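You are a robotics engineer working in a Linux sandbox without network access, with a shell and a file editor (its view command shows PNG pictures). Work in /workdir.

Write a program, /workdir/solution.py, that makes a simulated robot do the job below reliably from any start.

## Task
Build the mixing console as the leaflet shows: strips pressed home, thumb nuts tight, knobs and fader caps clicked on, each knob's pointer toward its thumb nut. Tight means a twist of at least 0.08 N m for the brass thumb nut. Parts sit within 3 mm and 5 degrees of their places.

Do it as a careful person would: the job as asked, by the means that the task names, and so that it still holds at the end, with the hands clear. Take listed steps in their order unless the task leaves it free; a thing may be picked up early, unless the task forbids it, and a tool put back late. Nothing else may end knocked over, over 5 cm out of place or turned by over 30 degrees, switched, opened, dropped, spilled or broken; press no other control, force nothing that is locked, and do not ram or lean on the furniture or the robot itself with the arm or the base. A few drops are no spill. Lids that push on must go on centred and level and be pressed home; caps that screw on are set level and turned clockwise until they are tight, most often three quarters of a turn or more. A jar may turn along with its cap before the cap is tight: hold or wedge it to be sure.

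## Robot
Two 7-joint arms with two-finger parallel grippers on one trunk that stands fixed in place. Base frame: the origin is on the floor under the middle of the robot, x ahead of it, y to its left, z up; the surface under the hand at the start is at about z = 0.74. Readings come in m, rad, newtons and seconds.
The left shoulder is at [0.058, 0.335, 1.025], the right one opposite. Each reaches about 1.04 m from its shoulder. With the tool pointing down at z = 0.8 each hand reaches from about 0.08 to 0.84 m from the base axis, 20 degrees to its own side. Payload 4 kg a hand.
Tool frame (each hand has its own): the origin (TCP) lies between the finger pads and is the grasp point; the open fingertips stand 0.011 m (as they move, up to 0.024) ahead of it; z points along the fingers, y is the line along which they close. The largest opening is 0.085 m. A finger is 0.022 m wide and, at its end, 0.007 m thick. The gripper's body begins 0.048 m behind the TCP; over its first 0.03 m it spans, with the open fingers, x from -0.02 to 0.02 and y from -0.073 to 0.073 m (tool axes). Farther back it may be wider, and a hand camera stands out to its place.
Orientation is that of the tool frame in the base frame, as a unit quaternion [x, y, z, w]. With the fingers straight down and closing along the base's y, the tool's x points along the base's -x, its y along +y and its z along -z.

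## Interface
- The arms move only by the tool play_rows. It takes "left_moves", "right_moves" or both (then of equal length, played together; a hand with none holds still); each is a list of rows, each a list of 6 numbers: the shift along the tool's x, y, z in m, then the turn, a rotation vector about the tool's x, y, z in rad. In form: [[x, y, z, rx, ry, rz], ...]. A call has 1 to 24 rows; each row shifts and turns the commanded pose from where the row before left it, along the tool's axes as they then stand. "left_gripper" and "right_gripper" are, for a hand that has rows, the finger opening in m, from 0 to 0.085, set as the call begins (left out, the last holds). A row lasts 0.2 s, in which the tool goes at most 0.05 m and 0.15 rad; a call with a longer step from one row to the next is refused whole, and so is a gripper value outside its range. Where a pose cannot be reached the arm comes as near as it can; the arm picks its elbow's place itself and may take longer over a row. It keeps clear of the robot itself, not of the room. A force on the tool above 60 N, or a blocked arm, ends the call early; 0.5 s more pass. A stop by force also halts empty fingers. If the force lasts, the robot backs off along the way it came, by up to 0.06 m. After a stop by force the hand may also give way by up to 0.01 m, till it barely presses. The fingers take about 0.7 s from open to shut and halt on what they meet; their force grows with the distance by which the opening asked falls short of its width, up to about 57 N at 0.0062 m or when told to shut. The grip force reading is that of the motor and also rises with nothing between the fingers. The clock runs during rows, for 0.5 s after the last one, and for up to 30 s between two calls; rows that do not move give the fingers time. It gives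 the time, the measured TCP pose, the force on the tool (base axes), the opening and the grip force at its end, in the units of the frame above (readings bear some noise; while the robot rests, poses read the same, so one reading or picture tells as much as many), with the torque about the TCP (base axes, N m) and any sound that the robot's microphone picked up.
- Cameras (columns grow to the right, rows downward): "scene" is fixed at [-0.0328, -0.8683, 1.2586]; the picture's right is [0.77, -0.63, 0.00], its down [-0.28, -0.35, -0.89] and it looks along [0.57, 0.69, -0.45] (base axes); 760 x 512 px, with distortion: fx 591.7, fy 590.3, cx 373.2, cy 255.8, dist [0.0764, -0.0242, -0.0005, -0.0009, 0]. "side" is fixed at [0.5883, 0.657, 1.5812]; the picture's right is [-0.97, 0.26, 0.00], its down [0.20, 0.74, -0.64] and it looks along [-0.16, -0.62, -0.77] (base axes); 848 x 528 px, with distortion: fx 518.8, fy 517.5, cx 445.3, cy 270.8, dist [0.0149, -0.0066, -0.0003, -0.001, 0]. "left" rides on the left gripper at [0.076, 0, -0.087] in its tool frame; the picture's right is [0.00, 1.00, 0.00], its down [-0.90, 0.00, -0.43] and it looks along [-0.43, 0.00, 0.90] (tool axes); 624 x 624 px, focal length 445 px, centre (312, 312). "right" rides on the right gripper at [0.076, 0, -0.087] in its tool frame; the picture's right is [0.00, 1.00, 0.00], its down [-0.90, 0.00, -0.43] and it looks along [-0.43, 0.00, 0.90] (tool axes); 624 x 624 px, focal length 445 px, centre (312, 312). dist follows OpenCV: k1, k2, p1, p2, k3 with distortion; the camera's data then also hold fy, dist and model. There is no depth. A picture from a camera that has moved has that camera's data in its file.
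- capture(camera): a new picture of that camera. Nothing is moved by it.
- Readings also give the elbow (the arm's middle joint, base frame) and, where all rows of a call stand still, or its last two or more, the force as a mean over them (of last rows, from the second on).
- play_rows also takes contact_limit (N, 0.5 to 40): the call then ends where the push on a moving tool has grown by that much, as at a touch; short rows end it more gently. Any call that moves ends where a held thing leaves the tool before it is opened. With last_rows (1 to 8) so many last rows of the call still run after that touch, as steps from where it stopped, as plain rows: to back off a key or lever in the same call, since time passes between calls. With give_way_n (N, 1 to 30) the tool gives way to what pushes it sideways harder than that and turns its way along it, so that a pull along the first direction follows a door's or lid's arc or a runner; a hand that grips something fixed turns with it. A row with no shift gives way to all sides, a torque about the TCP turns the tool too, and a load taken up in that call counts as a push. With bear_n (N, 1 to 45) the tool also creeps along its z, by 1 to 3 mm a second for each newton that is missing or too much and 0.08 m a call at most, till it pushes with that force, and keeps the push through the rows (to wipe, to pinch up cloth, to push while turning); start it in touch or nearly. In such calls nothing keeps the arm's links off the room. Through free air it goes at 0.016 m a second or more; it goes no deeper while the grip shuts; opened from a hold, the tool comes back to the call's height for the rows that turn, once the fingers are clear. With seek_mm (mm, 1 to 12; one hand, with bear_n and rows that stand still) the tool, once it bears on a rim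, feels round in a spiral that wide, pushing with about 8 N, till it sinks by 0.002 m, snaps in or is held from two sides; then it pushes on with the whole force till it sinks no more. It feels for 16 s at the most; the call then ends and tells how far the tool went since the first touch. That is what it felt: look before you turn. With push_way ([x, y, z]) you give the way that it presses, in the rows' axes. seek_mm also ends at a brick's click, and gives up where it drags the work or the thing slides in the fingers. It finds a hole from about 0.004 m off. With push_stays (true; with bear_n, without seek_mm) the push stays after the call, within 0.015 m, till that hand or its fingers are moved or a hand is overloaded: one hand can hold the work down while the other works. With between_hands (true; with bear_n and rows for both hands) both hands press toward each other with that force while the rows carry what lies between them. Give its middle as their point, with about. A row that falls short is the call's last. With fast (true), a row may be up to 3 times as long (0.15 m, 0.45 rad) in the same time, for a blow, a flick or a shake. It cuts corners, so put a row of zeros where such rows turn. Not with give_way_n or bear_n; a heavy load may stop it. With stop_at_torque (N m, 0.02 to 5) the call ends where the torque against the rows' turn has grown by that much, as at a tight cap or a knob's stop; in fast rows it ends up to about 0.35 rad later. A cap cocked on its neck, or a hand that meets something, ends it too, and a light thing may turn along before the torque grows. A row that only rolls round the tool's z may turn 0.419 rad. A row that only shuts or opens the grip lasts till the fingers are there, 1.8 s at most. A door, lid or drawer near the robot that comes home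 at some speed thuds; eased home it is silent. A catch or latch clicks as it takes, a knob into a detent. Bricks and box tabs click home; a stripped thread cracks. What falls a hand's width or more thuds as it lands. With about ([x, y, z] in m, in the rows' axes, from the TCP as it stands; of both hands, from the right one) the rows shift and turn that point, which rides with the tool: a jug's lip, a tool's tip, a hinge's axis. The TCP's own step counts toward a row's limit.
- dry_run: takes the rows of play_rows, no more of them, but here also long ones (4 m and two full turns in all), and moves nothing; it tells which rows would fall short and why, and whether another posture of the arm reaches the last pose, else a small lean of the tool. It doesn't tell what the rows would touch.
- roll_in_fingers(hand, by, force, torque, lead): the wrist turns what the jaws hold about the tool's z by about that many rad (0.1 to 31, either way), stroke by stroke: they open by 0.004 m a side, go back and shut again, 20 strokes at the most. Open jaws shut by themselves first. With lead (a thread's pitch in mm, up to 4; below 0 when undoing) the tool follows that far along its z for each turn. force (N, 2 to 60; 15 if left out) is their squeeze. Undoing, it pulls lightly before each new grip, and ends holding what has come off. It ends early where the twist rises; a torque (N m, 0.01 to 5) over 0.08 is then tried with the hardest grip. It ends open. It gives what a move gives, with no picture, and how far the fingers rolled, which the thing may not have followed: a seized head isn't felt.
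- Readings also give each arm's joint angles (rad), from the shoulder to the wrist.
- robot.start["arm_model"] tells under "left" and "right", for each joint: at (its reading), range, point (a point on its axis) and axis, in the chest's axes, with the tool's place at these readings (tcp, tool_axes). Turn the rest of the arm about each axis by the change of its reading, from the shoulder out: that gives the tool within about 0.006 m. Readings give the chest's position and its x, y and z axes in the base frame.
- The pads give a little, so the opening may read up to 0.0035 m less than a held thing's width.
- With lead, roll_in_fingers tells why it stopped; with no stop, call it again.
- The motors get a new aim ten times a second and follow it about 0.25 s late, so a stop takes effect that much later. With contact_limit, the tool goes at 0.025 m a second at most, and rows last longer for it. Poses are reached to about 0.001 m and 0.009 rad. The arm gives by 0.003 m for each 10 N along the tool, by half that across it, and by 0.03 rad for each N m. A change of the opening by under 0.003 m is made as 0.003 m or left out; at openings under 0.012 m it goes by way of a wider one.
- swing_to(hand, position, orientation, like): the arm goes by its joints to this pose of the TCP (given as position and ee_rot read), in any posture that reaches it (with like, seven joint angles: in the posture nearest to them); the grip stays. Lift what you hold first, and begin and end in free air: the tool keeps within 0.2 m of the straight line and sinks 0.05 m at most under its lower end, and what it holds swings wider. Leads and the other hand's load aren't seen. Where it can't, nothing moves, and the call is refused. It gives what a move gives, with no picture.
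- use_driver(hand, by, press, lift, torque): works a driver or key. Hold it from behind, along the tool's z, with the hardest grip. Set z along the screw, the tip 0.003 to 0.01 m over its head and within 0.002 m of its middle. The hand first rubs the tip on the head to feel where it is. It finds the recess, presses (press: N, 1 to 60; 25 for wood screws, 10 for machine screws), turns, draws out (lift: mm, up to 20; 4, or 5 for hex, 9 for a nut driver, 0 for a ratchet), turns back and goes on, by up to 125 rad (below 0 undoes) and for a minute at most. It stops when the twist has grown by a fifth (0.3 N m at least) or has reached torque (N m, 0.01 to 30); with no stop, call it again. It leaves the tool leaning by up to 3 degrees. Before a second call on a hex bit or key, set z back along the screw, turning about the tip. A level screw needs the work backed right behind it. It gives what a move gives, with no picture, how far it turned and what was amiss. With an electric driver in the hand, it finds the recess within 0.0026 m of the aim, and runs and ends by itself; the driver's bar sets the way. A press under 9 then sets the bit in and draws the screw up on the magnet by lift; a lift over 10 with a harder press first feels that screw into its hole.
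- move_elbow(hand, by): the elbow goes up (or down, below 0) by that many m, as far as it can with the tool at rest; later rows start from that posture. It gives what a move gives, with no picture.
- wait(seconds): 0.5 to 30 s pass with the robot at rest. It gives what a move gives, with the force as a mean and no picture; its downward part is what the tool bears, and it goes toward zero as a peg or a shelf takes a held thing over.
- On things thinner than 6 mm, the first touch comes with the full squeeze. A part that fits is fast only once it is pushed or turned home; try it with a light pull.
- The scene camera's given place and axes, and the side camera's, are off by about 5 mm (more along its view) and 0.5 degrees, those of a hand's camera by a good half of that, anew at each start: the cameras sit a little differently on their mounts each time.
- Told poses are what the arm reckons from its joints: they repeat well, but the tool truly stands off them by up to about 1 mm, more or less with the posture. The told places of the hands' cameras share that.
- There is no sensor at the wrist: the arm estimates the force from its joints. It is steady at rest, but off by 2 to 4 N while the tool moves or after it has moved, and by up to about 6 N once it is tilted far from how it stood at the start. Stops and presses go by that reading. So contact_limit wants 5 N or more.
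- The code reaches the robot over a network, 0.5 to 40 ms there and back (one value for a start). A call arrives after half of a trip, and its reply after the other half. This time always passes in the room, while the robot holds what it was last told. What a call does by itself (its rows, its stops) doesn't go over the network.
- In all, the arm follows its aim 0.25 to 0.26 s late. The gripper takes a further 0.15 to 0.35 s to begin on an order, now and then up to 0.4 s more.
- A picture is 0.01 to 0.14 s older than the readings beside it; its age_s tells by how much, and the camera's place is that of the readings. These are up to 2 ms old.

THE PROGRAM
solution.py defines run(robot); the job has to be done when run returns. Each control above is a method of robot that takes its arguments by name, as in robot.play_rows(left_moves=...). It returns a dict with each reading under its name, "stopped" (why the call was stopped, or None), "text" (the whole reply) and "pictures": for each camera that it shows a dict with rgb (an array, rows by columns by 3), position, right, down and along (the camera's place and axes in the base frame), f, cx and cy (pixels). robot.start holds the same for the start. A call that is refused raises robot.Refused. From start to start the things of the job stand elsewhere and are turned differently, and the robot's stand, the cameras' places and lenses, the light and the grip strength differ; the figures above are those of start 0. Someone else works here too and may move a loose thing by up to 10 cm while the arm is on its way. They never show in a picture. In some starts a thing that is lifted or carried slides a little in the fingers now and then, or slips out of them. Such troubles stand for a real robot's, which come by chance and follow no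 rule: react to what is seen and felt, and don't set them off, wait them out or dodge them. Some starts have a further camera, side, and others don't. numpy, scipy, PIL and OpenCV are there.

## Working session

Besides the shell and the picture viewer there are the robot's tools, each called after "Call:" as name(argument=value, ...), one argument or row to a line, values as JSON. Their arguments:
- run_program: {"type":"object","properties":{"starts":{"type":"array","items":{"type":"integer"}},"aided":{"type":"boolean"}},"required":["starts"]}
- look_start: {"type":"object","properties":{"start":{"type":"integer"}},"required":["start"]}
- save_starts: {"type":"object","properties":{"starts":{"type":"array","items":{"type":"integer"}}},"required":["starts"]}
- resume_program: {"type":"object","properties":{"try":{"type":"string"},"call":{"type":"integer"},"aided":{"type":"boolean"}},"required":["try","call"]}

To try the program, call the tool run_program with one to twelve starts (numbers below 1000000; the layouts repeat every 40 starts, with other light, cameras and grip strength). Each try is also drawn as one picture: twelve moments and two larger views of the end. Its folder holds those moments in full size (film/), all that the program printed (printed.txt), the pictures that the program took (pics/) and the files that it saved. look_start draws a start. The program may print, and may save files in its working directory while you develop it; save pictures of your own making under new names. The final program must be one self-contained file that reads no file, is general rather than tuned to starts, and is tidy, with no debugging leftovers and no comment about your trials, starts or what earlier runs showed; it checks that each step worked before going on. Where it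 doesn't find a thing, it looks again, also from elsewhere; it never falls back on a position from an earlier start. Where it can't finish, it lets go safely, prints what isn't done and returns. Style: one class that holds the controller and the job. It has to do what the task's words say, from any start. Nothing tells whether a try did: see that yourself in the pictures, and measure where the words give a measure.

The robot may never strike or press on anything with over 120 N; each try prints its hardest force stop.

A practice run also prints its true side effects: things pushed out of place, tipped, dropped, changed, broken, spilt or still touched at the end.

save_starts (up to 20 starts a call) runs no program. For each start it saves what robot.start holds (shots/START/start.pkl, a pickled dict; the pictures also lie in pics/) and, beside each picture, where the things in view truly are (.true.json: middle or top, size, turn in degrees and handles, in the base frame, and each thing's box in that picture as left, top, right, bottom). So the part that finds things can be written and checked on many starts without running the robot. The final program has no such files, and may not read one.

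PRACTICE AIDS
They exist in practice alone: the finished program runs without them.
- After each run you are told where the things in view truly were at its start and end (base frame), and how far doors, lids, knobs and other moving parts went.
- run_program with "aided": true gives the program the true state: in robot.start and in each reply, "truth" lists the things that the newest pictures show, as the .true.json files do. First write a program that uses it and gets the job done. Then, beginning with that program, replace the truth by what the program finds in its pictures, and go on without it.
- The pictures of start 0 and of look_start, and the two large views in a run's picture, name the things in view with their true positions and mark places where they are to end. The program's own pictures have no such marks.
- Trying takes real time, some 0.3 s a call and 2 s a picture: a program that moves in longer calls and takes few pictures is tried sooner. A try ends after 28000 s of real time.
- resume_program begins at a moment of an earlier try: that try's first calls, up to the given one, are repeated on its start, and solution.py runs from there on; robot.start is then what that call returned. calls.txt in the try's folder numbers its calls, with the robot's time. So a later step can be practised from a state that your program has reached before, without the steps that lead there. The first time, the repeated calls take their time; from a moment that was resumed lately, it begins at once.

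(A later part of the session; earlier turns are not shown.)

```bash
cd /workdir; wc -l src/*.py; cat src/e_job.py
```

```text
  318 src/a_shapes.py
  161 src/b_vision.py
  428 src/c_find.py
  324 src/d_plan.py
  636 src/e_job.py
 1867 total


# The job

# Left-hand poses (x, y, z, forward lean, spin) from which its camera covers its half of the bench.
SURVEY = ((0.60, 0.14, 1.12, 0.12, 0.0), (0.63, 0.35, 1.12, 0.12, 0.45), (0.44, 0.34, 1.15, -0.15, 0.6))
SEARCH_SPOTS = [(x, y) for y, xs in zip((0.5, 0.17, -0.17, -0.5), [(0.35, 0.6, 0.85), (0.85, 0.6, 0.35)] * 2) for x in xs]
SEATS = list(product(STEPS, COLOURS))
GRIPPED_PUSH, FULL_PUSH = 27.0, 52.0  # N; under more than the first, a small part slides between the fingers.
PUSH_GIVE = 0.65 * MM  # The most that the arm gives for each newton.
NUT_TORQUE = 0.16


def name_of(kind, bay):
    return f"thumb nut of the {COLOURS[bay]} strip" if kind == "nut" else f"{COLOURS[bay]} {kind}"


def family(kind, colour):
    """What a part has in common with those that it may be mistaken for."""
    return hue(kind, colour), kind == "strip"


def without(things, thing):
    return [other for other in things if other is not thing]


def is_near(frame, other, distance, angle):
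    change = inverse(frame) @ other
    return np.linalg.norm(change[:3, 3]) < distance and np.linalg.norm(rotation_vector(change[:3, :3])) < angle


class ConsoleBuilder:
    """Drives the two arms, one at a time, and keeps a map of where every thing is."""

    def __init__(self, robot):
        self.robot, self.state = robot, robot.start
        self.hand, self.sounds = None, ""
        self.mounts, self.tones = {hand: np.eye(4) for hand in HANDS}, {}
        self.console = self.leaflet = self.bench = self.held = None
        self.loose, self.fitted = [], {}
        self.lead = None  # Where a part was last lost from the map.
        self.blanks = []  # Places where a close look showed nothing.
        self.misgrips = []  # Tool poses at which a grip failed.

    # Moving

    def call(self, control, **arguments):
        self.state = getattr(self.robot, control)(**arguments)
        self.sounds += "".join(line for line in self.state["text"].splitlines() if line.startswith("heard"))
        return self.state

    def tool(self):
        return pose(Rotation.from_quat(self.state[self.hand + "_ee_rot"]).as_matrix(), self.state[self.hand + "_position"])

    def roll(self, hand):
        return self.state[hand + "_joint angles"][6] * (1 if hand == "left" else -1)

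    def opening(self):
        return round(max(self.state[self.hand + "_width"], 0), 3)

    def force(self):
        return np.array(self.state[self.hand + "_wrist_force"])

    def play(self, rows, opening=None, **options):
        """Plays rows on the working hand, in as many calls as they need; False if it was stopped."""
        if opening is not None:
            options[self.hand + "_gripper"] = float(opening)
        for first in range(0, len(rows), 24):
            options[self.hand + "_moves"] = np.array(rows[first:first + 24], float).tolist()
            stopped = self.call("play_rows", **options)["stopped"]
            self.check_hold()
            if stopped:
                return False
        return True

    def check_hold(self):
        """Raises if the held part has left the fingers or turned over between them."""
        gone = "left the tool" in self.state["text"] or self.opening() < 3 * MM
        if self.held and (gone or abs(self.opening() - self.held.width) > 3 * MM):
            kind, self.held.width = self.held.kind, self.opening()
            if gone:
                self.held = None
                self.lose_track(self.tool()[:3, 3])
            raise RuntimeError(f"the {kind} has slipped")

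    def glide(self, frames, opening=None, stride=0.048, **options):
        """Moves the tool straight from pose to pose; False if it was stopped."""
        rows, here = [], self.tool()
        for frame in frames:
            shift, turn = frame[:3, 3] - here[:3, 3], rotation_vector(here[:3, :3].T @ frame[:3, :3])
            count = int(max(np.linalg.norm(shift) / stride, np.linalg.norm(turn) / 0.148)) + 1
            rows += [np.r_[shift @ here[:3, :3] @ rotation(turn * i / count), turn] / count for i in range(count)]
            here = frame
        return self.play(rows, opening, **options)

    def nudge(self, shift):
        """Shifts the tool's aim, which a blocked tool turns into a push."""
        return self.play([np.r_[shift @ self.tool()[:3, :3], 0, 0, 0]])

    def settle(self, frame):
        """Brings the tool to a pose nearby, as exactly as it will go across the fingers."""
        for _ in range(3):
            self.glide([frame])
            frame = backed(frame, (inverse(self.tool()) @ frame)[2, 3])
            if is_near(self.tool(), frame, 0.3 * MM, 0.005):
                break

    def feel(self, frame, limit=6.0, stride=0.004):
        """Moves slowly to a pose; False if the tool met something on the way."""
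        return self.glide([frame], stride=stride, contact_limit=limit)

    def grip(self, opening):
        self.play([np.zeros(6)], opening)

    def load(self, opening=0):
        """Points on the hand and on what it holds, in the tool's frame."""
        points = shape("hand", max(self.opening(), opening)).surface
        return np.vstack([points, apply(self.held.frame, self.held.shape.surface)]) if self.held else points

    def floor(self):
        """A plan of the heights over the table that the hand and its load have to keep."""
        heights = height_plan(self.assembly() + self.loose if self.console else [])
        return np.maximum(cv2.dilate(heights, np.ones((9, 9), np.uint8)) + 0.009, 0.026 if self.held else 0.095)

    def travel(self, goal, opening=None):
        """Takes the tool to a pose by a route over all things, and checks that it got there."""
        for attempt in range(2):
            if attempt:
                self.straighten()
            route = plan_route(self.hand, self.tool(), goal, self.roll(self.hand), self.load(opening or 0), self.floor(),
                               [self.leaflet] if self.leaflet else [], self.held is not None)
            if route and not self.glide(route, opening, 0.034 if self.held else 0.048):
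                raise RuntimeError("the hand met something on its way")
            if is_near(self.tool(), goal, 5 * MM, 0.04):
                return
        raise RuntimeError("the hand did not get to where it was sent")

    def straighten(self):
        """Brings the arm back into the posture that it started in."""
        start, hand = self.robot.start, self.hand
        self.glide([shifted(self.tool(), 0.1 * UP)])
        self.call("swing_to", hand=hand, position=list(start[hand + "_position"]),
                  orientation=list(start[hand + "_ee_rot"]), like=list(start[hand + "_joint angles"]))

    def park(self):
        """Takes the working hand out to its own side."""
        place = np.array([0.47, np.sign(SHOULDERS[self.hand][1]) * 0.6, 0.98])
        self.travel(vantage(self.hand, place, 0, np.clip(self.roll(self.hand), -1.5, 1.5), []))

    def use(self, hand):
        if self.hand not in (None, hand):
            self.park()
        self.hand = hand

    def effort(self, hand, frames):
        """A cost for getting a hand to poses, and for gripping where that has failed before."""
        repeats = sum(np.abs((frames - failed) * [1, 1, 1, 25]).max((-1, -2)) < 0.3 for failed in self.misgrips)
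        return 0.8 * (hand != self.hand) + 0.1 * np.abs(posture(hand, frames).roll - self.roll(hand)) + 4 * repeats

    # Looking

    def assembly(self):
        return [self.console] + [moved(part, self.console.frame @ part.frame) for part in self.fitted.values()]

    def fixed(self):
        return self.assembly() + ([self.leaflet] if self.leaflet else [])

    def large_things(self):
        return self.fixed() + [part for part in self.loose if part.kind == "strip"]

    def picture(self):
        return self.robot.capture(camera=self.hand)["pictures"][self.hand], make_thing("hand", self.opening(), self.tool())

    def look(self):
        picture, hand = self.picture()
        return make_view(picture, self.mounts[self.hand], self.tones[self.hand], hand)

    def look_at(self, point, distance, roll):
        """A view of a place by whichever hand has the easier way there, or None."""
        frames = {hand: vantage(hand, point, distance, roll, self.large_things())
                  for hand in ([self.hand] if self.held else HANDS)}
        hands = [hand for hand in frames if frames[hand] is not None]
        if not hands:
            return None
        self.use(min(hands, key=lambda hand: self.effort(hand, frames[hand]) + 8 * frames[hand][2, 2]))
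        self.travel(frames[self.hand], None if self.held else 0.085)
        return self.look()

    def rolls(self):
        """Wrist rolls for views from three sides, the nearest first."""
        return np.array([2.1, 0, -2.1]) * np.copysign(1, self.roll(self.hand))

    def sweep(self, hand, poses, ahead):
        """Views of the bench from one hand; they also give the table's tone in its camera."""
        self.hand, side = hand, np.sign(SHOULDERS[hand][1])
        shots = [self.picture()]
        for x, y, z, lean, spin in poses:
            self.travel(tool_frame([x + ahead, side * y, z, 0, -lean, side * spin]), 0.085)
            shots.append(self.picture())
        self.tones[hand] = table_tone([picture for picture, _ in shots])
        return [make_view(picture, self.mounts[hand], self.tones[hand], fingers) for picture, fingers in shots]

    def calibrate(self, hand, views):
        """Finds how the hand's camera really sits, from views of the console at three wrist rolls."""
        self.use(hand)
        views = list(views)
        for distance in (0.17, 0.22):
            for roll in self.rolls():
                frame = vantage(hand, middle(self.console) + 0.02 * UP, distance, roll, self.fixed())
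                if frame is not None:
                    self.travel(frame)
                    views.append(self.look())
            fit = fit_edges(views, [self.console], [], [0.006, 0.006, 0, 0, 0, 0.02], (16, 9, 5, 3),
                            mount_slack=[0.005] * 3 + [0.01] * 3)
            if fit.share > 0.45:
                self.console, self.mounts[hand] = moved(self.console, fit.frame), self.mounts[hand] @ fit.mount
                return [moved(view, view.frame @ fit.mount) for view in views]
        raise RuntimeError(f"the {hand} camera's views of the console do not agree")

    def survey(self):
        """Finds the console and the leaflet, calibrates the cameras and maps the parts."""
        for ahead in (0, -0.06):
            views = {"right": self.sweep("right", SURVEY, ahead), "left": self.sweep("left", SURVEY[::-1], ahead)}
            self.console = find_console(views["left"] + views["right"])
            if self.console:
                break
            self.park()
        else:
            raise RuntimeError("the console is not in sight")
        self.leaflet = find_leaflet(views["left"] + views["right"], [self.console])
        self.hand = "right"
        self.take_in(self.calibrate("left", views["left"]) + self.calibrate("right", views["right"]))
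        self.search(SEATS, rolls=(0,))
        corners = np.vstack([apply(thing.frame, thing.shape.corners) for thing in [self.console, *self.loose]])
        self.bench = cv2.convexHull(corners[:, :2].astype(np.float32))[:, 0].astype(float)

    def wanted(self, colour):
        """The kinds of small part that show in a colour and are still to be fitted."""
        return [kind for kind in PARTS if any(hue(kind, bay) == colour and (kind, bay) not in self.fitted for bay in COLOURS)]

    def candidates(self, kind, bay):
        """The parts in the map that would do for a seat: those on the console first, then the nearest."""
        parts = [part for part in self.loose if part.sure and part.kind == kind and part.colour in (bay, None)]
        return sorted(parts, key=lambda part: np.linalg.norm(middle(part) - self.tool()[:3, 3]) - 100 * clearance(part))

    def surplus(self, kind, bay):
        """How many more parts of a sort the map holds than are still needed."""
        bays = COLOURS if kind == "nut" else [bay]
        return len(self.candidates(kind, bay)) - sum((kind, other) not in self.fitted for other in bays)

    def lose_track(self, place):
        self.lead, self.blanks = place, []

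    def take_in(self, views):
        """Brings the map up to date: forgets parts that are gone, and adds or corrects those in view."""
        for view in views:
            self.loose = [part for part in self.loose if not is_gone(view, part, self.fixed() + self.loose)]
        for colour in set(COLOURS) - {thing.colour for thing in self.large_things() if thing.kind == "strip"}:
            strip = find_strip(views, colour, self.large_things())
            self.loose += [strip] if strip else []
        for view in views:
            for blob in part_blobs(view, self.large_things()):
                old = [part for part in self.loose if family(part.kind, part.colour) == (blob.colour, False)
                       and np.linalg.norm((middle(part) - blob.place)[:2]) < 0.015]
                if (self.wanted(blob.colour) and all(np.linalg.norm(blank - blob.place) > 0.015 for blank in self.blanks)
                        and all(part.doubt > 0.05 + range_doubt(view, blob.place) for part in old)):
                    new = identify(view, blob, self.wanted(blob.colour), self.large_things())
                    if all(new.doubt < part.doubt for part in old):
                        self.loose = reduce(without, old, self.loose) + [new]

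    def inspect(self, part):
        """Looks closely at a doubtful part from three sides, and corrects the map."""
        place, colour, is_strip = handle(part), *family(part.kind, part.colour)
        rolls = [*self.rolls(), *self.rolls()[::-2] / 2]
        looks = (self.look_at(place, distance + 0.06 * is_strip, roll) for distance in (0.1, 0.18) for roll in rolls)
        views = list(islice(filter(None, looks), 3))
        self.loose = without(self.loose, part)
        others, seen = self.fixed() + [other for other in self.loose if other.sure], None
        if views and is_strip:
            seen = inspect_strip(views, colour, place, others)
        elif views and self.wanted(colour):
            seen = inspect_part(views, colour, self.wanted(colour), place, others)
        if seen is None:
            self.blanks.append(place)
            return
        seen.sure, seen.doubt = True, 0
        self.loose = [other for other in self.loose if np.linalg.norm(handle(other) - handle(seen)) > 0.012] + [seen]

    def clear_doubts(self, seats):
        """Inspects what may be mistaken in the map while parts for these seats are lacking; False if some still are."""
        while True:
            lacking = {family(*seat) for seat in seats if self.surplus(*seat) < 0}
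            suspects = [part for part in self.loose if family(part.kind, part.colour) in lacking
< truncated lines 301-343 >
... map has it."""
        view, others = self.look(), self.fixed() + without(self.loose, part)
        if part.kind == "strip":
            seen = examine_strip(view, part, others)
        else:
            seen = examine_part(view, part, self.wanted(hue(part.kind, part.colour)), others)
        if seen is None:
            part.sure, part.doubt = False, 0
            self.lose_track(handle(part))
        else:
            seen.doubt = 0
            self.loose = without(self.loose, part) + [seen]
        self.take_in([view])
        return seen

    # Handling

    def pick(self, part, plan):
        """Grips a part; False if it lies otherwise than planned, so that a new plan is needed."""
        self.use(plan.hand)
        grasp, expected = plan.grasp, part.frame @ plan.grasp.frame
        self.travel(backed(expected, HOVER), grasp.opening)
        part = self.examine(part)
        if part is None:
            self.misgrips.append(expected)
        if part is None or not is_near(expected, part.frame @ grasp.frame, 0.012, 0.25):
            return False
        frame = part.frame @ grasp.frame
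        self.glide([backed(frame, HOVER), backed(frame, 0.045)])
        self.settle(backed(frame, 0.022))
        if self.feel(frame) or is_near(self.tool(), frame, 2.5 * MM, 0.05):
            self.grip(0)
            if abs(self.opening() - grasp.width) < 1.8 * MM:
                self.loose, self.sounds = without(self.loose, part), ""
                self.held = moved(part, shifted(inverse(grasp.frame), (inverse(self.tool()) @ frame)[:3, 3] * [1, 0, 1]))
                self.held.width, self.held.grasp = self.opening(), grasp
                return True
            self.grip(grasp.opening)
        self.misgrips.append(frame)
        self.glide([backed(frame, HOVER)])
        part = self.examine(part)
        if part is not None:
            part.sure = False
        return False

    def let_go(self, play):
        """Opens the fingers a little and draws the hand back along them."""
        width, self.held = self.held.width, None
        self.grip(width + play)
        self.glide([backed(self.tool(), 0.045)])

    def leave(self, frame):
        """Lets go of the held part, which stays loose in this pose."""
        self.loose.append(moved(self.held, frame))
        self.let_go(self.held.grasp.opening - self.held.grasp.width)

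    def set_down(self, rest):
        """Puts the held part on the bench."""
        self.travel(shifted(rest, 0.026 * UP) @ inverse(self.held.frame))
        if self.held.kind == "strip":
            self.measure_held(self.look())
        self.glide([shifted(rest, 0.01 * UP) @ inverse(self.held.frame)])
        self.feel(shifted(rest, -0.004 * UP) @ inverse(self.held.frame), 5.0, 0.002)
        self.leave(rest)

    def put_aside(self):
        """Gets rid of the held part: on a free place of the bench, or else gently where it is."""
        part, choice = moved(self.held, self.tool() @ self.held.frame), [(0, self.hand, self.held.grasp)]
        for underside in self.held.grasp.rests.values():
            plan = plan_rest(part, choice, choice, underside, self.bench, self.fixed() + self.loose)
            if plan is not None:
                return self.set_down(plan.rest)
        self.feel(shifted(self.tool(), -clearance(part) * UP))
        self.leave(self.tool() @ self.held.frame)

    def measure_held(self, view):
        """Measures how the part sits in the fingers; gives the share of its edges that agree."""
        tool = view.hand.frame
        fit = fit_in_hand(view, moved(self.held, tool @ self.held.frame), self.fixed() + self.loose)
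        self.held = moved(self.held, inverse(tool) @ fit.frame)
        return fit.share

    def seat_in(self, view, kind, bay, others):
        """The pose of a seat; that of a knob or cap is taken from its own strip, as a view shows it."""
        seat = self.console.frame @ seat_of(kind, bay)
        if kind in ("strip", "nut"):
            return seat
        assembly = self.assembly()
        strip = next(thing for thing in assembly if (thing.kind, thing.colour) == ("strip", bay))
        fit = fit_edges([view], [strip], without(assembly, strip) + others, [0.3 * MM, 0.3 * MM, 0, 0, 0, 0.002], (3,))
        return fit.frame @ inverse(strip.frame) @ seat

    def aim(self, bay):
        """From one picture of both: the tool pose that puts the held part into its seat."""
        view = self.look()
        if not self.locate_console(view):
            raise RuntimeError("the console has moved")
        if self.measure_held(view) < 0.4:
            raise RuntimeError(f"the {self.held.kind} sits askew in the fingers")
        part = moved(self.held, view.hand.frame @ self.held.frame)
        seat = self.seat_in(view, part.kind, bay, [part])
        if part.kind == "nut":
            seat = pose(yawed(np.arctan2(part.frame[1, 0], part.frame[0, 0])), seat[:3, 3])
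        return seat @ inverse(self.held.frame)

    def height_over(self, frame):
        return self.tool()[2, 3] - frame[2, 3]

    def insert(self, bay):
        """Lowers the held part into its bay or onto its stud, shaft or lever; gives the tool's pose at the seat."""
        kind, entry = self.held.kind, ENTRY[self.held.kind]
        goal = self.console.frame @ seat_of(kind, bay) @ inverse(self.held.frame)
        self.travel(aloft(self.hand, goal, self.load(), self.floor()))
        self.feel(shifted(goal, (entry + 0.006) * UP), stride=0.006)
        misses = 0
        for _ in range(20):
            goal = self.aim(bay)
            error = np.linalg.norm((goal - self.tool())[:2, 3]) + 0.06 * np.linalg.norm((goal - self.tool())[:2, 0])
            reach, angle = 0.5 * MM * np.sqrt(max(misses - 1, 0)), 2.4 * misses
            goal = shifted(goal, reach * np.array([np.cos(angle), np.sin(angle), 0]))
            self.settle(shifted(goal, (entry + 0.003) * UP))
            if error > 0.003 + reach:
                continue
            self.feel(shifted(goal, -0.001 * UP), 8.0)
            if min(entry - 2.4 * MM, 0.009) < self.height_over(goal) < entry - 0.9 * MM:
                self.feel(shifted(self.tool(), -self.height_over(goal) * UP), 12.0)
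            early = self.height_over(goal) - entry
            if early < -2.4 * MM:
                return goal
            self.glide([shifted(self.tool(), 0.004 * UP)])
            misses += 1
            if early > 2 * MM:
                self.held, misses = moved(self.held, shifted(self.held.frame, early * UP)), 0
        raise RuntimeError(f"the {kind} does not go on")

    def press(self, limit):
        """Pushes straight down, harder step by step, until something snaps home; then eases off."""
        rest, start, aim = self.force(), self.tool()[:3, 3], np.zeros(3)
        while "snap" not in self.sounds and self.force()[2] - rest[2] < limit and -aim[2] < 0.012 + 1.3 * limit * PUSH_GIVE:
            step = np.r_[(self.force() - rest)[:2] * 0.3 * MM, -3 * MM]
            aim += step
            if not self.nudge(step):
                return
        load = self.force()[2] - rest[2]
        if load > 3:
            self.nudge((self.tool()[:3, 3] - start - aim) * (1 - 3 / load))

    def press_top(self, part):
        """Pushes a part into its seat with the closed fingertips."""
        top = apply(part.frame, np.array([0, TAB_Y * MM * (part.kind == "strip"), part.shape.corners[-1, 2]]))
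        frame = pose(yawed(tool_numbers(self.tool())[5]) @ DOWN, top + tip_reach(0) * UP)
        self.grip(0)
        self.settle(shifted(frame, 0.01 * UP))
        self.feel(shifted(frame, -0.002 * UP))
        self.press(FULL_PUSH)
        self.glide([backed(self.tool(), 0.03)], 0.03)

    def screw(self, goal):
        """Turns the held nut down its stud; True if it is tight at its seat.  If it binds above that, it is undone."""
        self.held = None
        for _ in range(4):
            reply = self.call("roll_in_fingers", hand=self.hand, by=31.0, force=20.0, torque=NUT_TORQUE, lead=1.0)
            if "twist" in reply["text"] or "hold nothing" in reply["text"]:
                break
        tight = "twist" in reply["text"]
        if tight and self.height_over(goal) > 3.5 * MM:
            self.call("roll_in_fingers", hand=self.hand, by=-25.0, force=40.0, lead=-1.0)
            self.feel(goal)
            tight = False
        self.grip(PARTS["nut"].width * MM + 0.008)
        self.glide([backed(self.tool(), 0.045)])
        return tight

    def drive_home(self, bay, goal):
        """Presses or screws home the held part, which sits on its seat, and checks it."""
        part = moved(self.held, self.console.frame @ seat_of(self.held.kind, bay))
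        if part.kind == "nut":
            home = self.screw(goal)
        else:
            self.press(FULL_PUSH if part.kind == "strip" else GRIPPED_PUSH)
            self.let_go(0.008)
            if "snap" not in self.sounds:
                self.press_top(part)
            home = "snap" in self.sounds
        if not home:
            part.sure = False
            self.loose.append(part)
            raise RuntimeError(f"the {part.kind} did not go home")
        self.check_seat(part, bay)

    def check_seat(self, part, bay):
        """Looks whether a part sits in its seat, and turns a knob until its pointer is right."""
        for _ in range(4):
            view = self.look()
            self.locate_console(view)
            seat = self.seat_in(view, part.kind, bay, [part])
            fit = fit_seated(view, moved(part, seat), self.assembly() + self.loose)
            error = inverse(seat) @ fit.frame
            if fit.share < 0.35 or np.linalg.norm(error[:3, 3]) > 3.5 * MM:
                self.lose_track(seat[:3, 3])
                raise RuntimeError(f"the {part.kind} is not in its seat")
            turn = np.arctan2(error[1, 0], error[0, 0])
            if "knob" not in part.kind or abs(turn) < 0.06:
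                self.fitted[part.kind, bay] = moved(part, seat_of(part.kind, bay))
                return
            self.twist(seat @ part.grasp.frame, part.grasp.width, np.clip(-turn, -0.35, 0.35))
        raise RuntimeError("its pointer is not toward the thumb nut")

    def twist(self, frame, width, angle):
        """Grips a fitted knob at a tool pose and turns it."""
        self.settle(backed(frame, 0.022))
        self.feel(frame)
        self.grip(0)
        self.glide([pose(yawed(angle) @ self.tool()[:3, :3], self.tool()[:3, 3])])
        self.grip(width + 0.008)
        self.glide([backed(self.tool(), 0.045)])

    def bring(self, kind, bay):
        """Fetches a part, by way of other places on the bench if need be, and fits it."""
        for _ in range(10):
            self.search([(kind, bay)])
            seat, parts = self.console.frame @ seat_of(kind, bay), self.candidates(kind, bay)
            plans = ((part, plan_part(part, seat, self.fixed(), self.loose, self.bench, self.effort)) for part in parts)
            part, plan = next(((part, plan) for part, plan in plans if plan), (None, None))
            if plan is None:
                for part in parts:
                    part.sure = False
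                raise RuntimeError("the hands cannot get at it" if parts else "it is not in sight")
            if not self.pick(part, plan):
                continue
            if self.feel(shifted(self.tool(), 0.02 * UP), 15.0, 0.01):
                if plan.rest is None:
                    return self.drive_home(bay, self.insert(bay))
                self.set_down(plan.rest)
            elif np.linalg.norm((part.frame - seat)[:2, 3]) < 3 * MM and is_upright(part):
                self.sounds = "snap"
                return self.drive_home(bay, pose(self.tool()[:3, :3], seat[:3, 3] + plan.grasp.frame[2, 3] * UP))
            else:
                self.misgrips.append(self.tool())
                self.leave(part.frame)
        raise RuntimeError("it could not be picked up")

    def back_off(self):
        """After a failure: gets the hand free and empty, and makes sure of the console."""
        self.glide([shifted(self.tool(), (0.005 if self.held else 0.05) * UP)])
        if self.lead is None or self.held or np.linalg.norm(self.lead - middle(self.console)) < 0.2:
            self.recover_console()
        if self.held:
            self.put_aside()

    def draw_console_near(self):
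        """Slides the console a little by a wall between its bays, if the arms would not reach all its seats."""
        home = self.console.frame
        for _ in range(3):
            if worst_stretch(self.console.frame) < FULL_STRETCH - 4 * MM:
                return
            goal = plan_console(self.console, home, self.loose)
            walls = [pose(yawed(flip) @ DOWN, (x * MM, y * MM, 0.062))
                     for x, y, flip in product((-69, -27, 15), (-40, -5, 30), (np.pi / 2, -np.pi / 2))]
            _, hand, wall = min(((max(working_strain(hand, frame @ wall) for frame in (self.console.frame, goal))
                                  + 30 * np.linalg.norm(wall[:2, 3]), hand, wall) for hand in HANDS for wall in walls),
                                key=lambda option: option[0])
            self.use(hand)
            self.travel(backed(self.console.frame @ wall, HOVER), 0.022)
            if self.locate_console(self.look()):
                self.settle(backed(self.console.frame @ wall, 0.02))
                if self.feel(self.console.frame @ wall):
                    self.grip(0)
                    self.glide([goal @ wall], stride=0.004)
                    self.console = moved(self.console, self.tool() @ inverse(wall))
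                    self.grip(0.022)
                self.glide([backed(self.tool(), 0.05)])
            self.recover_console()

    def attempt(self, action, *arguments):
        """Runs an action; if it fails, says why and gives False."""
        try:
            action(*arguments)
            return True
        except (RuntimeError, self.robot.Refused) as trouble:
            print(f"{name_of(*arguments)}: {trouble}" if arguments else trouble)
            return False

    def build(self):
        """Does the leaflet's steps in their order and says what is left undone."""
        if self.attempt(self.survey):
            self.attempt(self.draw_console_near)
            for kind in STEPS:
                for bay, _ in product(COLOURS, range(5)):
                    if (kind, bay) not in self.fitted and not self.attempt(self.bring, kind, bay):
                        if not self.attempt(self.back_off) and self.held:
                            self.attempt(self.put_aside)
                if any((kind, bay) not in self.fitted for bay in COLOURS):
                    break
        self.attempt(self.park)
        undone = [name_of(*seat) for seat in SEATS if seat not in self.fitted]
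        print("Not done: " + ", ".join(undone) if undone else "The console is built.")


def run(robot):
    ConsoleBuilder(robot).build()
```

```bash
cd /workdir; sed -n 296,348p src/e_job.py; cat src/d_plan.py
```

```text
                return not lacking
            self.inspect(min(suspects, key=lambda part: (part.sure, np.linalg.norm(middle(part) - self.tool()[:3, 3]))))

    def search(self, seats, rolls=(0, 2.1, -2.1)):
        """Looks for lacking parts: round the place where one was lost, then over the whole bench from other sides."""
        looks = list(product(rolls, SEARCH_SPOTS))
        if self.lead is not None:
            near = sorted(SEARCH_SPOTS, key=lambda spot: np.linalg.norm(spot - self.lead[:2]))[:3]
            looks = [*product(self.rolls(), [self.lead[:2]]), *product(rolls, near), *looks]
        for roll, spot in looks:
            if self.clear_doubts(seats):
                return
            view = self.look_at(np.r_[spot, TABLE_Z], 0.26, roll)
            if view is not None:
                self.take_in([view])
        self.clear_doubts(seats)

    def locate_console(self, view):
        """Measures the console's pose anew; False if the view does not show it where it was."""
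        others = self.loose + ([moved(self.held, view.hand.frame @ self.held.frame)] if self.held else [])
        fit = fit_edges([view], self.assembly(), others, [0.003, 0.003, 0.001, 0, 0, 0.01], (12, 6, 3))
        if fit.count < 80 or fit.share < 0.42:
            return False
        self.console = moved(self.console, fit.frame)
        return True

    def recover_console(self):
        """Looks at the console from afar, in case it has moved."""
        for roll in self.rolls():
            view = self.look_at(middle(self.console), 0.28, roll)
            found, mapped = view and find_console([view]), self.console
            if found:
                found = moved(found, shifted(found.frame, UP * (TABLE_Z - found.frame[2, 3])))
                self.console = mapped if is_near(found.frame, mapped.frame, 5 * MM, 0.04) else found
                if self.locate_console(view):
                    return self.take_in([] if self.held else [view])
                self.console = mapped
        raise RuntimeError("the console is not where it was")

    def examine(self, part):
        """Measures a loose part from where the hand is; None if it does not lie as the map has it."""
        view, others = self.look(), self.fixed() + without(self.loose, part)
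        if part.kind == "strip":
            seen = examine_strip(view, part, others)
        else:
            seen = examine_part(view, part, self.wanted(hue(part.kind, part.colour)), others)
        if seen is None:
            part.sure, part.doubt = False, 0
            self.lose_track(handle(part))
        else:
            seen.doubt = 0
            self.loose = without(self.loose, part) + [seen]
        self.take_in([view])


# Planning

SHOULDERS = {"left": np.array([0.058, 0.335, 1.025]), "right": np.array([0.058, -0.335, 1.025])}
UPPER_ARM, FOREARM, HAND_LENGTH, FULL_STRETCH = 0.421, 0.314, 0.3095, 0.726
LEAST_LEAN = 0.2  # With the upper arm nearer to upright than this, the shoulder may swing round.
DOWN = np.diag([-1.0, 1.0, -1.0])
CAMERA = np.array([0.076, 0.0, -0.087])
HOVER = 0.07
UPRIGHT, LYING, INVERTED = range(3)
RELAY_COST = 5.0  # What it costs to set a part down and pick it up once more.
PLAN_CELL, PLAN_CORNER, PLAN_SHAPE = 5 * MM, np.array([-0.1, -1.0]), (400, 300)
# How high over its seat a part is stopped when it misses its bay, stud, shaft or lever.
ENTRY = {"strip": 39.5 * MM, "nut": 10.7 * MM, "large knob": 10.4 * MM, "small knob": 10.4 * MM, "cap": 8.7 * MM}


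def backed(frames, distance):
    """Tool poses drawn back along the fingers."""
    return frames @ pose(origin=(0, 0, -distance))


def posture(hand, frames):
    """The arm with its elbow up: where the wrist is, and how far it bends, twists and rolls."""
    x, y, z = np.moveaxis(frames[..., :3, :3], -1, 0)
    wrist = frames[..., :3, 3] - HAND_LENGTH * z
    stretch, out = np.linalg.norm(wrist - SHOULDERS[hand], axis=-1), unit(wrist - SHOULDERS[hand])
    side = unit(np.cross(UP, out))
    dip = np.arccos(np.clip((stretch ** 2 + FOREARM ** 2 - UPPER_ARM ** 2) / (2 * stretch * FOREARM), -1, 1))[..., None]
    forearm = out * np.cos(dip) - np.cross(out, side) * np.sin(dip)
    hinge = unit(np.cross(forearm, z))
    upper = unit(wrist - FOREARM * forearm - SHOULDERS[hand])
    return SimpleNamespace(wrist=wrist, stretch=stretch, lean=np.arcsin((np.cross(UP, upper) * side).sum(-1)),
                           bend=np.arccos(np.clip((forearm * z).sum(-1), -1, 1)),
                           twist=np.arccos(np.clip((hinge * side).sum(-1), -1, 1)),
                           roll=np.arctan2(-(hinge * x).sum(-1), -(hinge * y).sum(-1)))


def strain(hand, frames):
    """How awkward tool poses are for an arm: near 0 when easy, infinite when out of its range."""
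    arm = posture(hand, frames)
    able = ((arm.stretch < FULL_STRETCH) & (arm.stretch > 0.29) & (arm.wrist[..., 0] > 0.24) & (arm.bend > 0.3)
            & (arm.bend < 1.93) & (arm.lean > LEAST_LEAN) & (arm.twist < 1.7) & (np.abs(arm.roll) < 2.8))
    return np.where(able, ((arm.stretch - 0.51) / 0.21) ** 8 + (arm.roll / 2.8) ** 8 + 0.4 * arm.twist ** 2, np.inf)


def working_strain(hand, frames, height=HOVER):
    """The strain of coming to tool poses along the fingers, which should be level and have to point downward."""
    worst = np.maximum(strain(hand, frames), strain(hand, backed(frames, height)))
    return np.where(frames[..., 2, 2] < -0.3, worst + 2 * (1 + frames[..., 2, 2]) + 6 * frames[..., 2, 1] ** 2, np.inf)


def crowding(frame, opening, others):
    """How tight it is for an open hand to come to a pose along its fingers; infinite if it would touch."""
    points = np.vstack([apply(backed(frame, back), shape("hand", opening).surface) for back in (0, 0.012, 0.03, HOVER)])
    room = distance_to(points, others, 0.012) if points[:, 2].min() > TABLE_Z + MM else 0
    return 3 * (1 - room / 0.012) ** 2 + 3 * max(0, 2.5 - room / MM) if room > 0.8 * MM else np.inf


def blindness(frame, part, others):
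    """The share of a part that other things hide from the camera of a hand that hovers over this pose."""
    eye = apply(backed(frame, HOVER), CAMERA)
    points = apply(part.frame, part.shape.corners * 0.7 + part.shape.centre * 0.3)
    return np.mean(cast(eye, unit(points - eye), others)[0] < np.linalg.norm(points - eye, axis=1) - 2 * MM)


def grasp_pair(closing, along, tip, width, play, rests, cost=0.0, final=False):
    """A way to hold a part, with the camera on either side; directions and mm are in the part's frame.

    The rests tell in which postures the part can be set down so, and its underside in each.
    A final grasp is one with which it can be fitted.
    """
    origin = tip * MM - along * tip_reach(width * MM)
    return [SimpleNamespace(frame=pose(np.c_[np.cross(y, along), y, along], origin), width=width * MM, rests=rests,
                            opening=round((width + play) * MM, 3), cost=cost, final=final) for y in (closing, -closing)]


def strip_grasps():
    """A strip is held by the faces of its tab, by the tab's ends to turn it over, or lying by its body."""
    found, (x, y, _) = [], np.eye(3)
    for tilt in np.radians([0, -25, 25, -45, 45]):
        tip = np.array([0, TAB_Y + 6 * np.sin(tilt), 47 + 11 * abs(np.sin(tilt))])
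        found += grasp_pair(x, rotation(x * tilt) @ -UP, tip, 6.7, 14, {UPRIGHT: -UP}, final=tilt == 0)
    for tilt in np.radians([0, -25, 25, -45, 45, -60, 60, -72, 72, -84, 84]):
        tip = np.array([-5.5 * np.sin(tilt), TAB_Y, 46 + 11 * abs(np.sin(tilt))])
        along = rotation(y * tilt) @ -UP
        downs = enumerate((-UP, rotation(y * np.copysign(STRIP_LIE, tilt)) @ -UP))
        found += grasp_pair(y, along, tip, 24, 9, {rank: down for rank, down in downs if along @ down > 0.3}, 0.3)
    for side, place in product((-1, 1), (-47.5, 25)):
        down = rotation(y * side * STRIP_LIE) @ -UP
        found += grasp_pair(UP, -side * x, np.array([-side * 2, place, PLATE_TOP / 2]), PLATE_TOP, 7, {LYING: down}, 2.0)
    return found


def part_grasps(kind):
    """A small part is held by its sides or its ends, as deeply as its rests allow; in tight places less so."""
    found, form = [], PARTS[kind]
    tilts = np.array([11, 22, 35, 45, 55, 68, 79, 90, 101, 112, 125, 135, 145, 158, 169])
    for angle, tilt in product(range(0, 180, 90 if kind == "cap" else 15), np.radians([0, *tilts, *-tilts, 180])):
        closing = yawed(np.radians(angle))[:, 0]
        width, depth = np.roll([form.width, 23.8 if kind == "cap" else form.width], angle // 90)
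        along, side = rotation(closing * tilt) @ -UP, np.cross(UP, closing) * np.sign(tilt)
        downs = {rank: down for rank, down in enumerate((-UP, side, UP)) if along @ down > 0.55}
        for rests in [downs] + [{rank: downs[rank]} for rank in downs if len(downs) > 1]:
            tip, turning = 9 * along, len(rests) > 1
            for rank, down in rests.items():
                margin = 1.5 if turning else 5.5 if kind == "nut" and tilt == 0 else 3.8
                corner = tip @ down + 11 * np.linalg.norm(np.cross(along, down))
                tip = tip - down * max(0, corner + margin - (depth if rank == LYING else form.height) / 2)
            tip, final = tip + UP * form.height / 2, tilt == 0 and (kind == "nut" or abs(angle - 90) > 55)
            found += grasp_pair(closing, along, tip, width, 12, rests, 0.5 * turning, final)
            found += grasp_pair(closing, along, tip, width, 5, rests, 1.5 + 0.5 * turning, final)
            steep = along @ down > 0.97
            for shallow, aside in product((0, 4), (-7, 0, 7)) if steep else ():
                edge = tip - shallow * along + aside * unit(np.cross(np.cross(down, np.cross(closing, along)), down))
                found += grasp_pair(closing, along, edge, width, 5, rests, 3.0)
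                if abs(tilt) == np.pi / 2:
                    found += grasp_pair(UP, along, tip - shallow * along + aside * closing, form.height, 6, rests, 3.0)
    return found


@lru_cache(maxsize=None)
def grasps(kind):
    """All ways to hold a kind of part, each with only those rests in which the hand clears the table."""
    found, body = strip_grasps() if kind == "strip" else part_grasps(kind), shape(kind, RED).surface
    for grasp in found:
        hand = apply(grasp.frame, shape("hand", grasp.opening).surface)
        grasp.rests = {rank: down for rank, down in grasp.rests.items() if (hand @ down).max() < (body @ down).max() - MM}
    return found


def fitting_options(kind, goal, others):
    """The hands and grasps with which a part can be brought into its seat, each with its cost."""
    options = []
    for grasp in grasps(kind):
        frame = goal @ grasp.frame
        costs = [(grasp.cost + float(working_strain(hand, frame, ENTRY[kind])), hand) for hand in HANDS if grasp.final]
        if any(cost < np.inf for cost, _ in costs):
            tight = crowding(frame, round(grasp.width + 8 * MM, 3), others)
            options += [(cost + tight, hand, grasp) for cost, hand in costs if cost + tight < np.inf]
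    return sorted(options, key=lambda option: option[0])


def picking_options(part, choices, others, effort, count):
    """The cheapest of some hands and grasps with which a part can be picked up where it lies."""
    frames = part.frame @ np.array([grasp.frame for _, _, grasp in choices]).reshape(-1, 4, 4)
    by_hand = {hand: working_strain(hand, frames) + effort(hand, frames) for hand in HANDS}
    costs = [cost + by_hand[hand][index] for index, (cost, hand, _) in enumerate(choices)]
    options = []
    for index in np.argsort(costs):
        if costs[index] == np.inf or len(options) == count and costs[index] > options[-1][0]:
            break
        _, hand, grasp = choices[index]
        cost = costs[index] + crowding(frames[index], grasp.opening, others)
        if cost < np.inf:
            options.append((cost + 4 * blindness(frames[index], part, others), hand, grasp))
            options = sorted(options, key=lambda option: option[0])[:count]
    return options


def plan_cells(points):
    """The columns and rows of points in the plans of the table."""
    return np.clip((points[..., :2] - PLAN_CORNER) / PLAN_CELL, 0, np.array(PLAN_SHAPE[::-1]) - 1).astype(np.int32)


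def height_plan(things):
    """A plan of the table that holds the height of each thing over its outline."""
    heights = np.zeros(PLAN_SHAPE, np.float32)
    for corners in sorted((apply(thing.frame, thing.shape.corners) for thing in things), key=lambda c: c[:, 2].max()):
        cv2.fillConvexPoly(heights, cv2.convexHull(plan_cells(corners)), corners[:, 2].max() - TABLE_Z)
    return heights


def free_rests(part, underside, bench, others):
    """Poses in which a part may be set down on the bench, and a cost for the nearness of other things."""
    on_bench = cv2.fillConvexPoly(np.zeros(PLAN_SHAPE, np.uint8), plan_cells(bench), 1)
    gaps = cv2.distanceTransform((height_plan(others) == 0).astype(np.uint8), cv2.DIST_L2, 5) * PLAN_CELL * on_bench
    places = np.argwhere(gaps[::5, ::5] > 0.025)[:, ::-1] * 5 * PLAN_CELL + PLAN_CORNER
    spins = [resting(part.kind, part.colour, yawed(yaw) @ lying_on(underside), np.zeros(2)).frame
             for yaw in np.radians(range(0, 360, 20))]
    rests = np.array(spins)[:, None].repeat(len(places), 1)
    rests[..., :2, 3] += places
    rests = rests.reshape(-1, 4, 4)
    spine = part.shape.centre + np.outer(np.linspace(-1, 1, 7), [0, part.shape.half[1], 0])
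    cells = plan_cells((rests[:, None, :3, :3] @ spine[..., None])[..., 0] + rests[:, None, :3, 3])
    gap = gaps[cells[..., 1], cells[..., 0]].min(1) - part.shape.half[0 if underside[2] < -0.9 else 2]
    return rests[gap > 0.015], 2 * np.maximum(1 - gap[gap > 0.015] / 0.06, 0)


def plan_rest(part, picks, onward, underside, bench, others):
    """The best pick and place on the bench for a part, so that it can be taken on from there."""
    rests, costs = free_rests(part, underside, bench, others)
    if not picks or not onward or len(rests) == 0:
        return None
    onward_costs = np.array([cost + working_strain(hand, rests @ grasp.frame) for cost, hand, grasp in onward])
    costs = costs + onward_costs.min(0) + 2 * np.linalg.norm(rests[:, :2, 3] - part.frame[:2, 3], axis=1)
    totals = np.array([costs + cost + working_strain(hand, rests @ grasp.frame)
                       + 0.15 * rolling(hand, part.frame @ grasp.frame, rests @ grasp.frame) for cost, hand, grasp in picks])
    for pick, rest in zip(*np.unravel_index(np.argsort(totals, axis=None)[:1200:3], totals.shape)):
        (_, hand, grasp), (_, _, regrasp) = picks[pick], onward[onward_costs[:, rest].argmin()]
        if totals[pick, rest] < np.inf and all(crowding(rests[rest] @ g.frame, g.opening, others) < 1 for g in (grasp, regrasp)):
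            return SimpleNamespace(hand=hand, grasp=grasp, rest=rests[rest])
    return None


def rolling(hand, start, goal):
    return np.abs(posture(hand, goal).roll - posture(hand, start).roll)


def plan_relay(part, rank, fittings, bench, others, effort):
    """The cost and plan of setting a part down in a posture, so that it can then be brought into a better one."""
    choices = [(grasp.cost, hand, grasp) for grasp in grasps(part.kind) for hand in HANDS if rank in grasp.rests]
    picks = picking_options(part, choices, others, effort, 8)
    for cost, _, first in picks:
        underside = first.rests[rank]
        alike = [choice for choice in picks if choice[2].rests[rank] @ underside > 0.999]
        onward = [(0, hand, grasp) for _, hand, grasp in choices if grasp.rests[rank] @ underside > 0.999
                  and grasp.frame[:3, 2] @ grasp.rests.get(rank - 1, np.zeros(3)) > 0.45]
        plan = plan_rest(part, alike, fittings[:8] if rank == UPRIGHT else onward, underside, bench, others)
        if plan is not None:
            return cost, plan
    return np.inf, None


def plan_part(part, goal, fixed, loose, bench, effort):
    """How to take a part: straight to its seat, or else first to a better place or posture on the bench."""
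    others = fixed + [other for other in loose if other is not part]
    fittings = fitting_options(part.kind, goal, fixed)
    direct = [(cost - fittings[0][0] + 0.1 * rolling(hand, part.frame @ grasp.frame, goal @ grasp.frame), hand, grasp)
              for cost, hand, grasp in fittings if part.frame[2, 2] > 0.9]
    least, best = np.inf, None
    for least, hand, grasp in picking_options(part, direct, others, effort, 1):
        best = SimpleNamespace(hand=hand, grasp=grasp, rest=None)
    for rank in (UPRIGHT, LYING, INVERTED):
        if fittings and least > (rank + 1) * RELAY_COST:
            cost, plan = plan_relay(part, rank, fittings, bench, others, effort)
            if cost + (rank + 1) * RELAY_COST < least:
                least, best = cost + (rank + 1) * RELAY_COST, plan
    return best


def tool_frame(numbers):
    """A tool pose from its place, its lean from upright about x and y, and its spin."""
    return pose(rotation([*numbers[3:5], 0]) @ yawed(numbers[5]) @ DOWN, numbers[:3])


def tool_numbers(frame):
    lean = unit(np.cross(-UP, frame[:3, 2])) * np.arccos(np.clip(-frame[2, 2], -1, 1))
    upright = rotation(-lean) @ frame[:3, :3] @ DOWN
    return np.r_[frame[:3, 3], lean[:2], np.arctan2(upright[1, 0], upright[0, 0])]


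def aloft(hand, frame, load, floor):
    """The nearest tool pose that is in reach and keeps the load's points over the floor, a plan of heights."""
    for _ in range(2):
        points = apply(frame, load)
        frame = shifted(frame, UP * max(0, np.max(TABLE_Z + floor[tuple(plan_cells(points).T[::-1])] - points[:, 2])))
        span = frame[:3, 3] - HAND_LENGTH * frame[:3, 2] - SHOULDERS[hand]
        flat = np.linalg.norm(span[:2])
        near, far, past_elbow = np.sqrt(np.maximum(np.array([0.28, FULL_STRETCH + 2 * MM, FOREARM]) ** 2 - (
            span[2] - np.array([0, 0, UPPER_ARM * np.cos(LEAST_LEAN)])) ** 2, 0))
        allowed = np.clip(flat, max(near, UPPER_ARM * np.sin(LEAST_LEAN) + past_elbow), far)
        frame = shifted(frame, np.r_[span[:2] * (allowed / flat - 1), 0])
    return frame


def plan_route(hand, start, goal, roll, load, floor, tall, carrying):
    """Tool poses that lead up, across and down, within the wrist's roll and clear of tall things.

    What is carried stays low and goes gently, so that it would not fall far.
    """
    ends = [aloft(hand, frame, load, floor) for frame in (start, goal)]
    (first, last), stride = (tool_numbers(frame) for frame in ends), 0.028 if carrying else 0.044
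    if carrying:
        first[2] = last[2] = min(first[2], last[2])
    spin, best = wrapped(last[5] - first[5]), (1.0, None)
    detours = ([0, 0, 0], [-0.1, 0, 0], [-0.2, 0, 0.05], [-0.1, 0, 0.2])
    for detour, turn in product(detours, (spin, spin - np.sign(spin) * 2 * np.pi)):
        last[5], aside = first[5] + turn, np.r_[detour, 0, 0, 0]
        keys, frames = [first, first + aside, last + aside, last], ends[:1]
        for a, b in zip(keys, keys[1:]):
            count = int(np.ceil(max(np.linalg.norm((b - a)[:3]) / stride, np.linalg.norm((b - a)[3:]) / 0.135)))
            frames += [aloft(hand, tool_frame(a + (b - a) * (i + 1) / count), load, floor) for i in range(count)]
        if carrying:
            heights = maximum_filter1d([frame[2, 3] for frame in frames], 3)
            frames = [aloft(hand, shifted(frame, UP * (z - frame[2, 3])), load, floor) for frame, z in zip(frames, heights)]
        arm = posture(hand, np.array([start, *frames]))
        rolls = np.unwrap(arm.roll) - arm.roll[0] + roll
        room = distance_to(np.vstack([apply(frame, load) for frame in frames]), tall, 0.015)
        fault = (max(0, np.abs(rolls).max() - 3) + max(0, arm.bend.max() - 2) + max(0, 0.15 - arm.bend.min())
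                 + 10 * max(0, 0.2 - arm.wrist[:, 0].min()) + 70 * (0.015 - room))
        best = min(best, (fault, frames + [goal]), key=lambda route: route[0])
        if fault < 1e-6:
            break
    return best[1]


def vantage(hand, point, distance, roll, others):
    """A tool pose that points at a place with this wrist roll, and leans no more than it has to."""
    out = unit((point - SHOULDERS[hand]) * [1, 1, 0])
    for lean in sorted(np.arange(-0.4, 0.95, 0.1), key=abs):
        axes = rotation(np.cross(out, UP) * lean) @ yawed(np.arctan2(out[1], out[0]) + np.pi - roll) @ DOWN
        frame = backed(pose(axes, point), distance)
        if strain(hand, frame) < 1 and distance_to(apply(frame, shape("hand", 0.085).surface), others) >= 0.03:
            return frame
    return None


def worst_stretch(console_frames):
    """For poses of the console: how far the nearer arm has to stretch for the farthest seat."""
    tools = np.array([backed(seat_of(kind, bay) @ grasps(kind)[0].frame, ENTRY[kind]) for kind in STEPS for bay in COLOURS])
    return np.min([posture(hand, console_frames[..., None, :, :] @ tools).stretch for hand in HANDS], axis=0).max(-1)


def plan_console(console, home, others):
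    """A pose for the console, close to its home, in which the arms reach all its seats."""
    shifts = [(x, y, 0) for x, y in product(np.arange(-0.045, 0.046, 0.005), repeat=2) if np.hypot(x, y) <= 0.0451]
    motions = list(product(shifts, np.radians(np.arange(-18, 19, 3))))
    frames = np.array([pose(yawed(turn) @ home[:3, :3], home[:3, 3] + shift) for shift, turn in motions])
    costs = 400 * np.maximum(worst_stretch(frames) - 0.708, 0) + [10 * np.hypot(*s[:2]) + 8 * abs(t) for s, t in motions]
    points = np.vstack([apply(other.frame, other.shape.surface[::2]) for other in others])
    best = np.argsort(costs)[:150]
    crowded = [200 * (0.012 - distance_to(points, [moved(console, frames[index])], 0.012)) for index in best]
    return frames[best[np.argmin(costs[best] + crowded)]]
```

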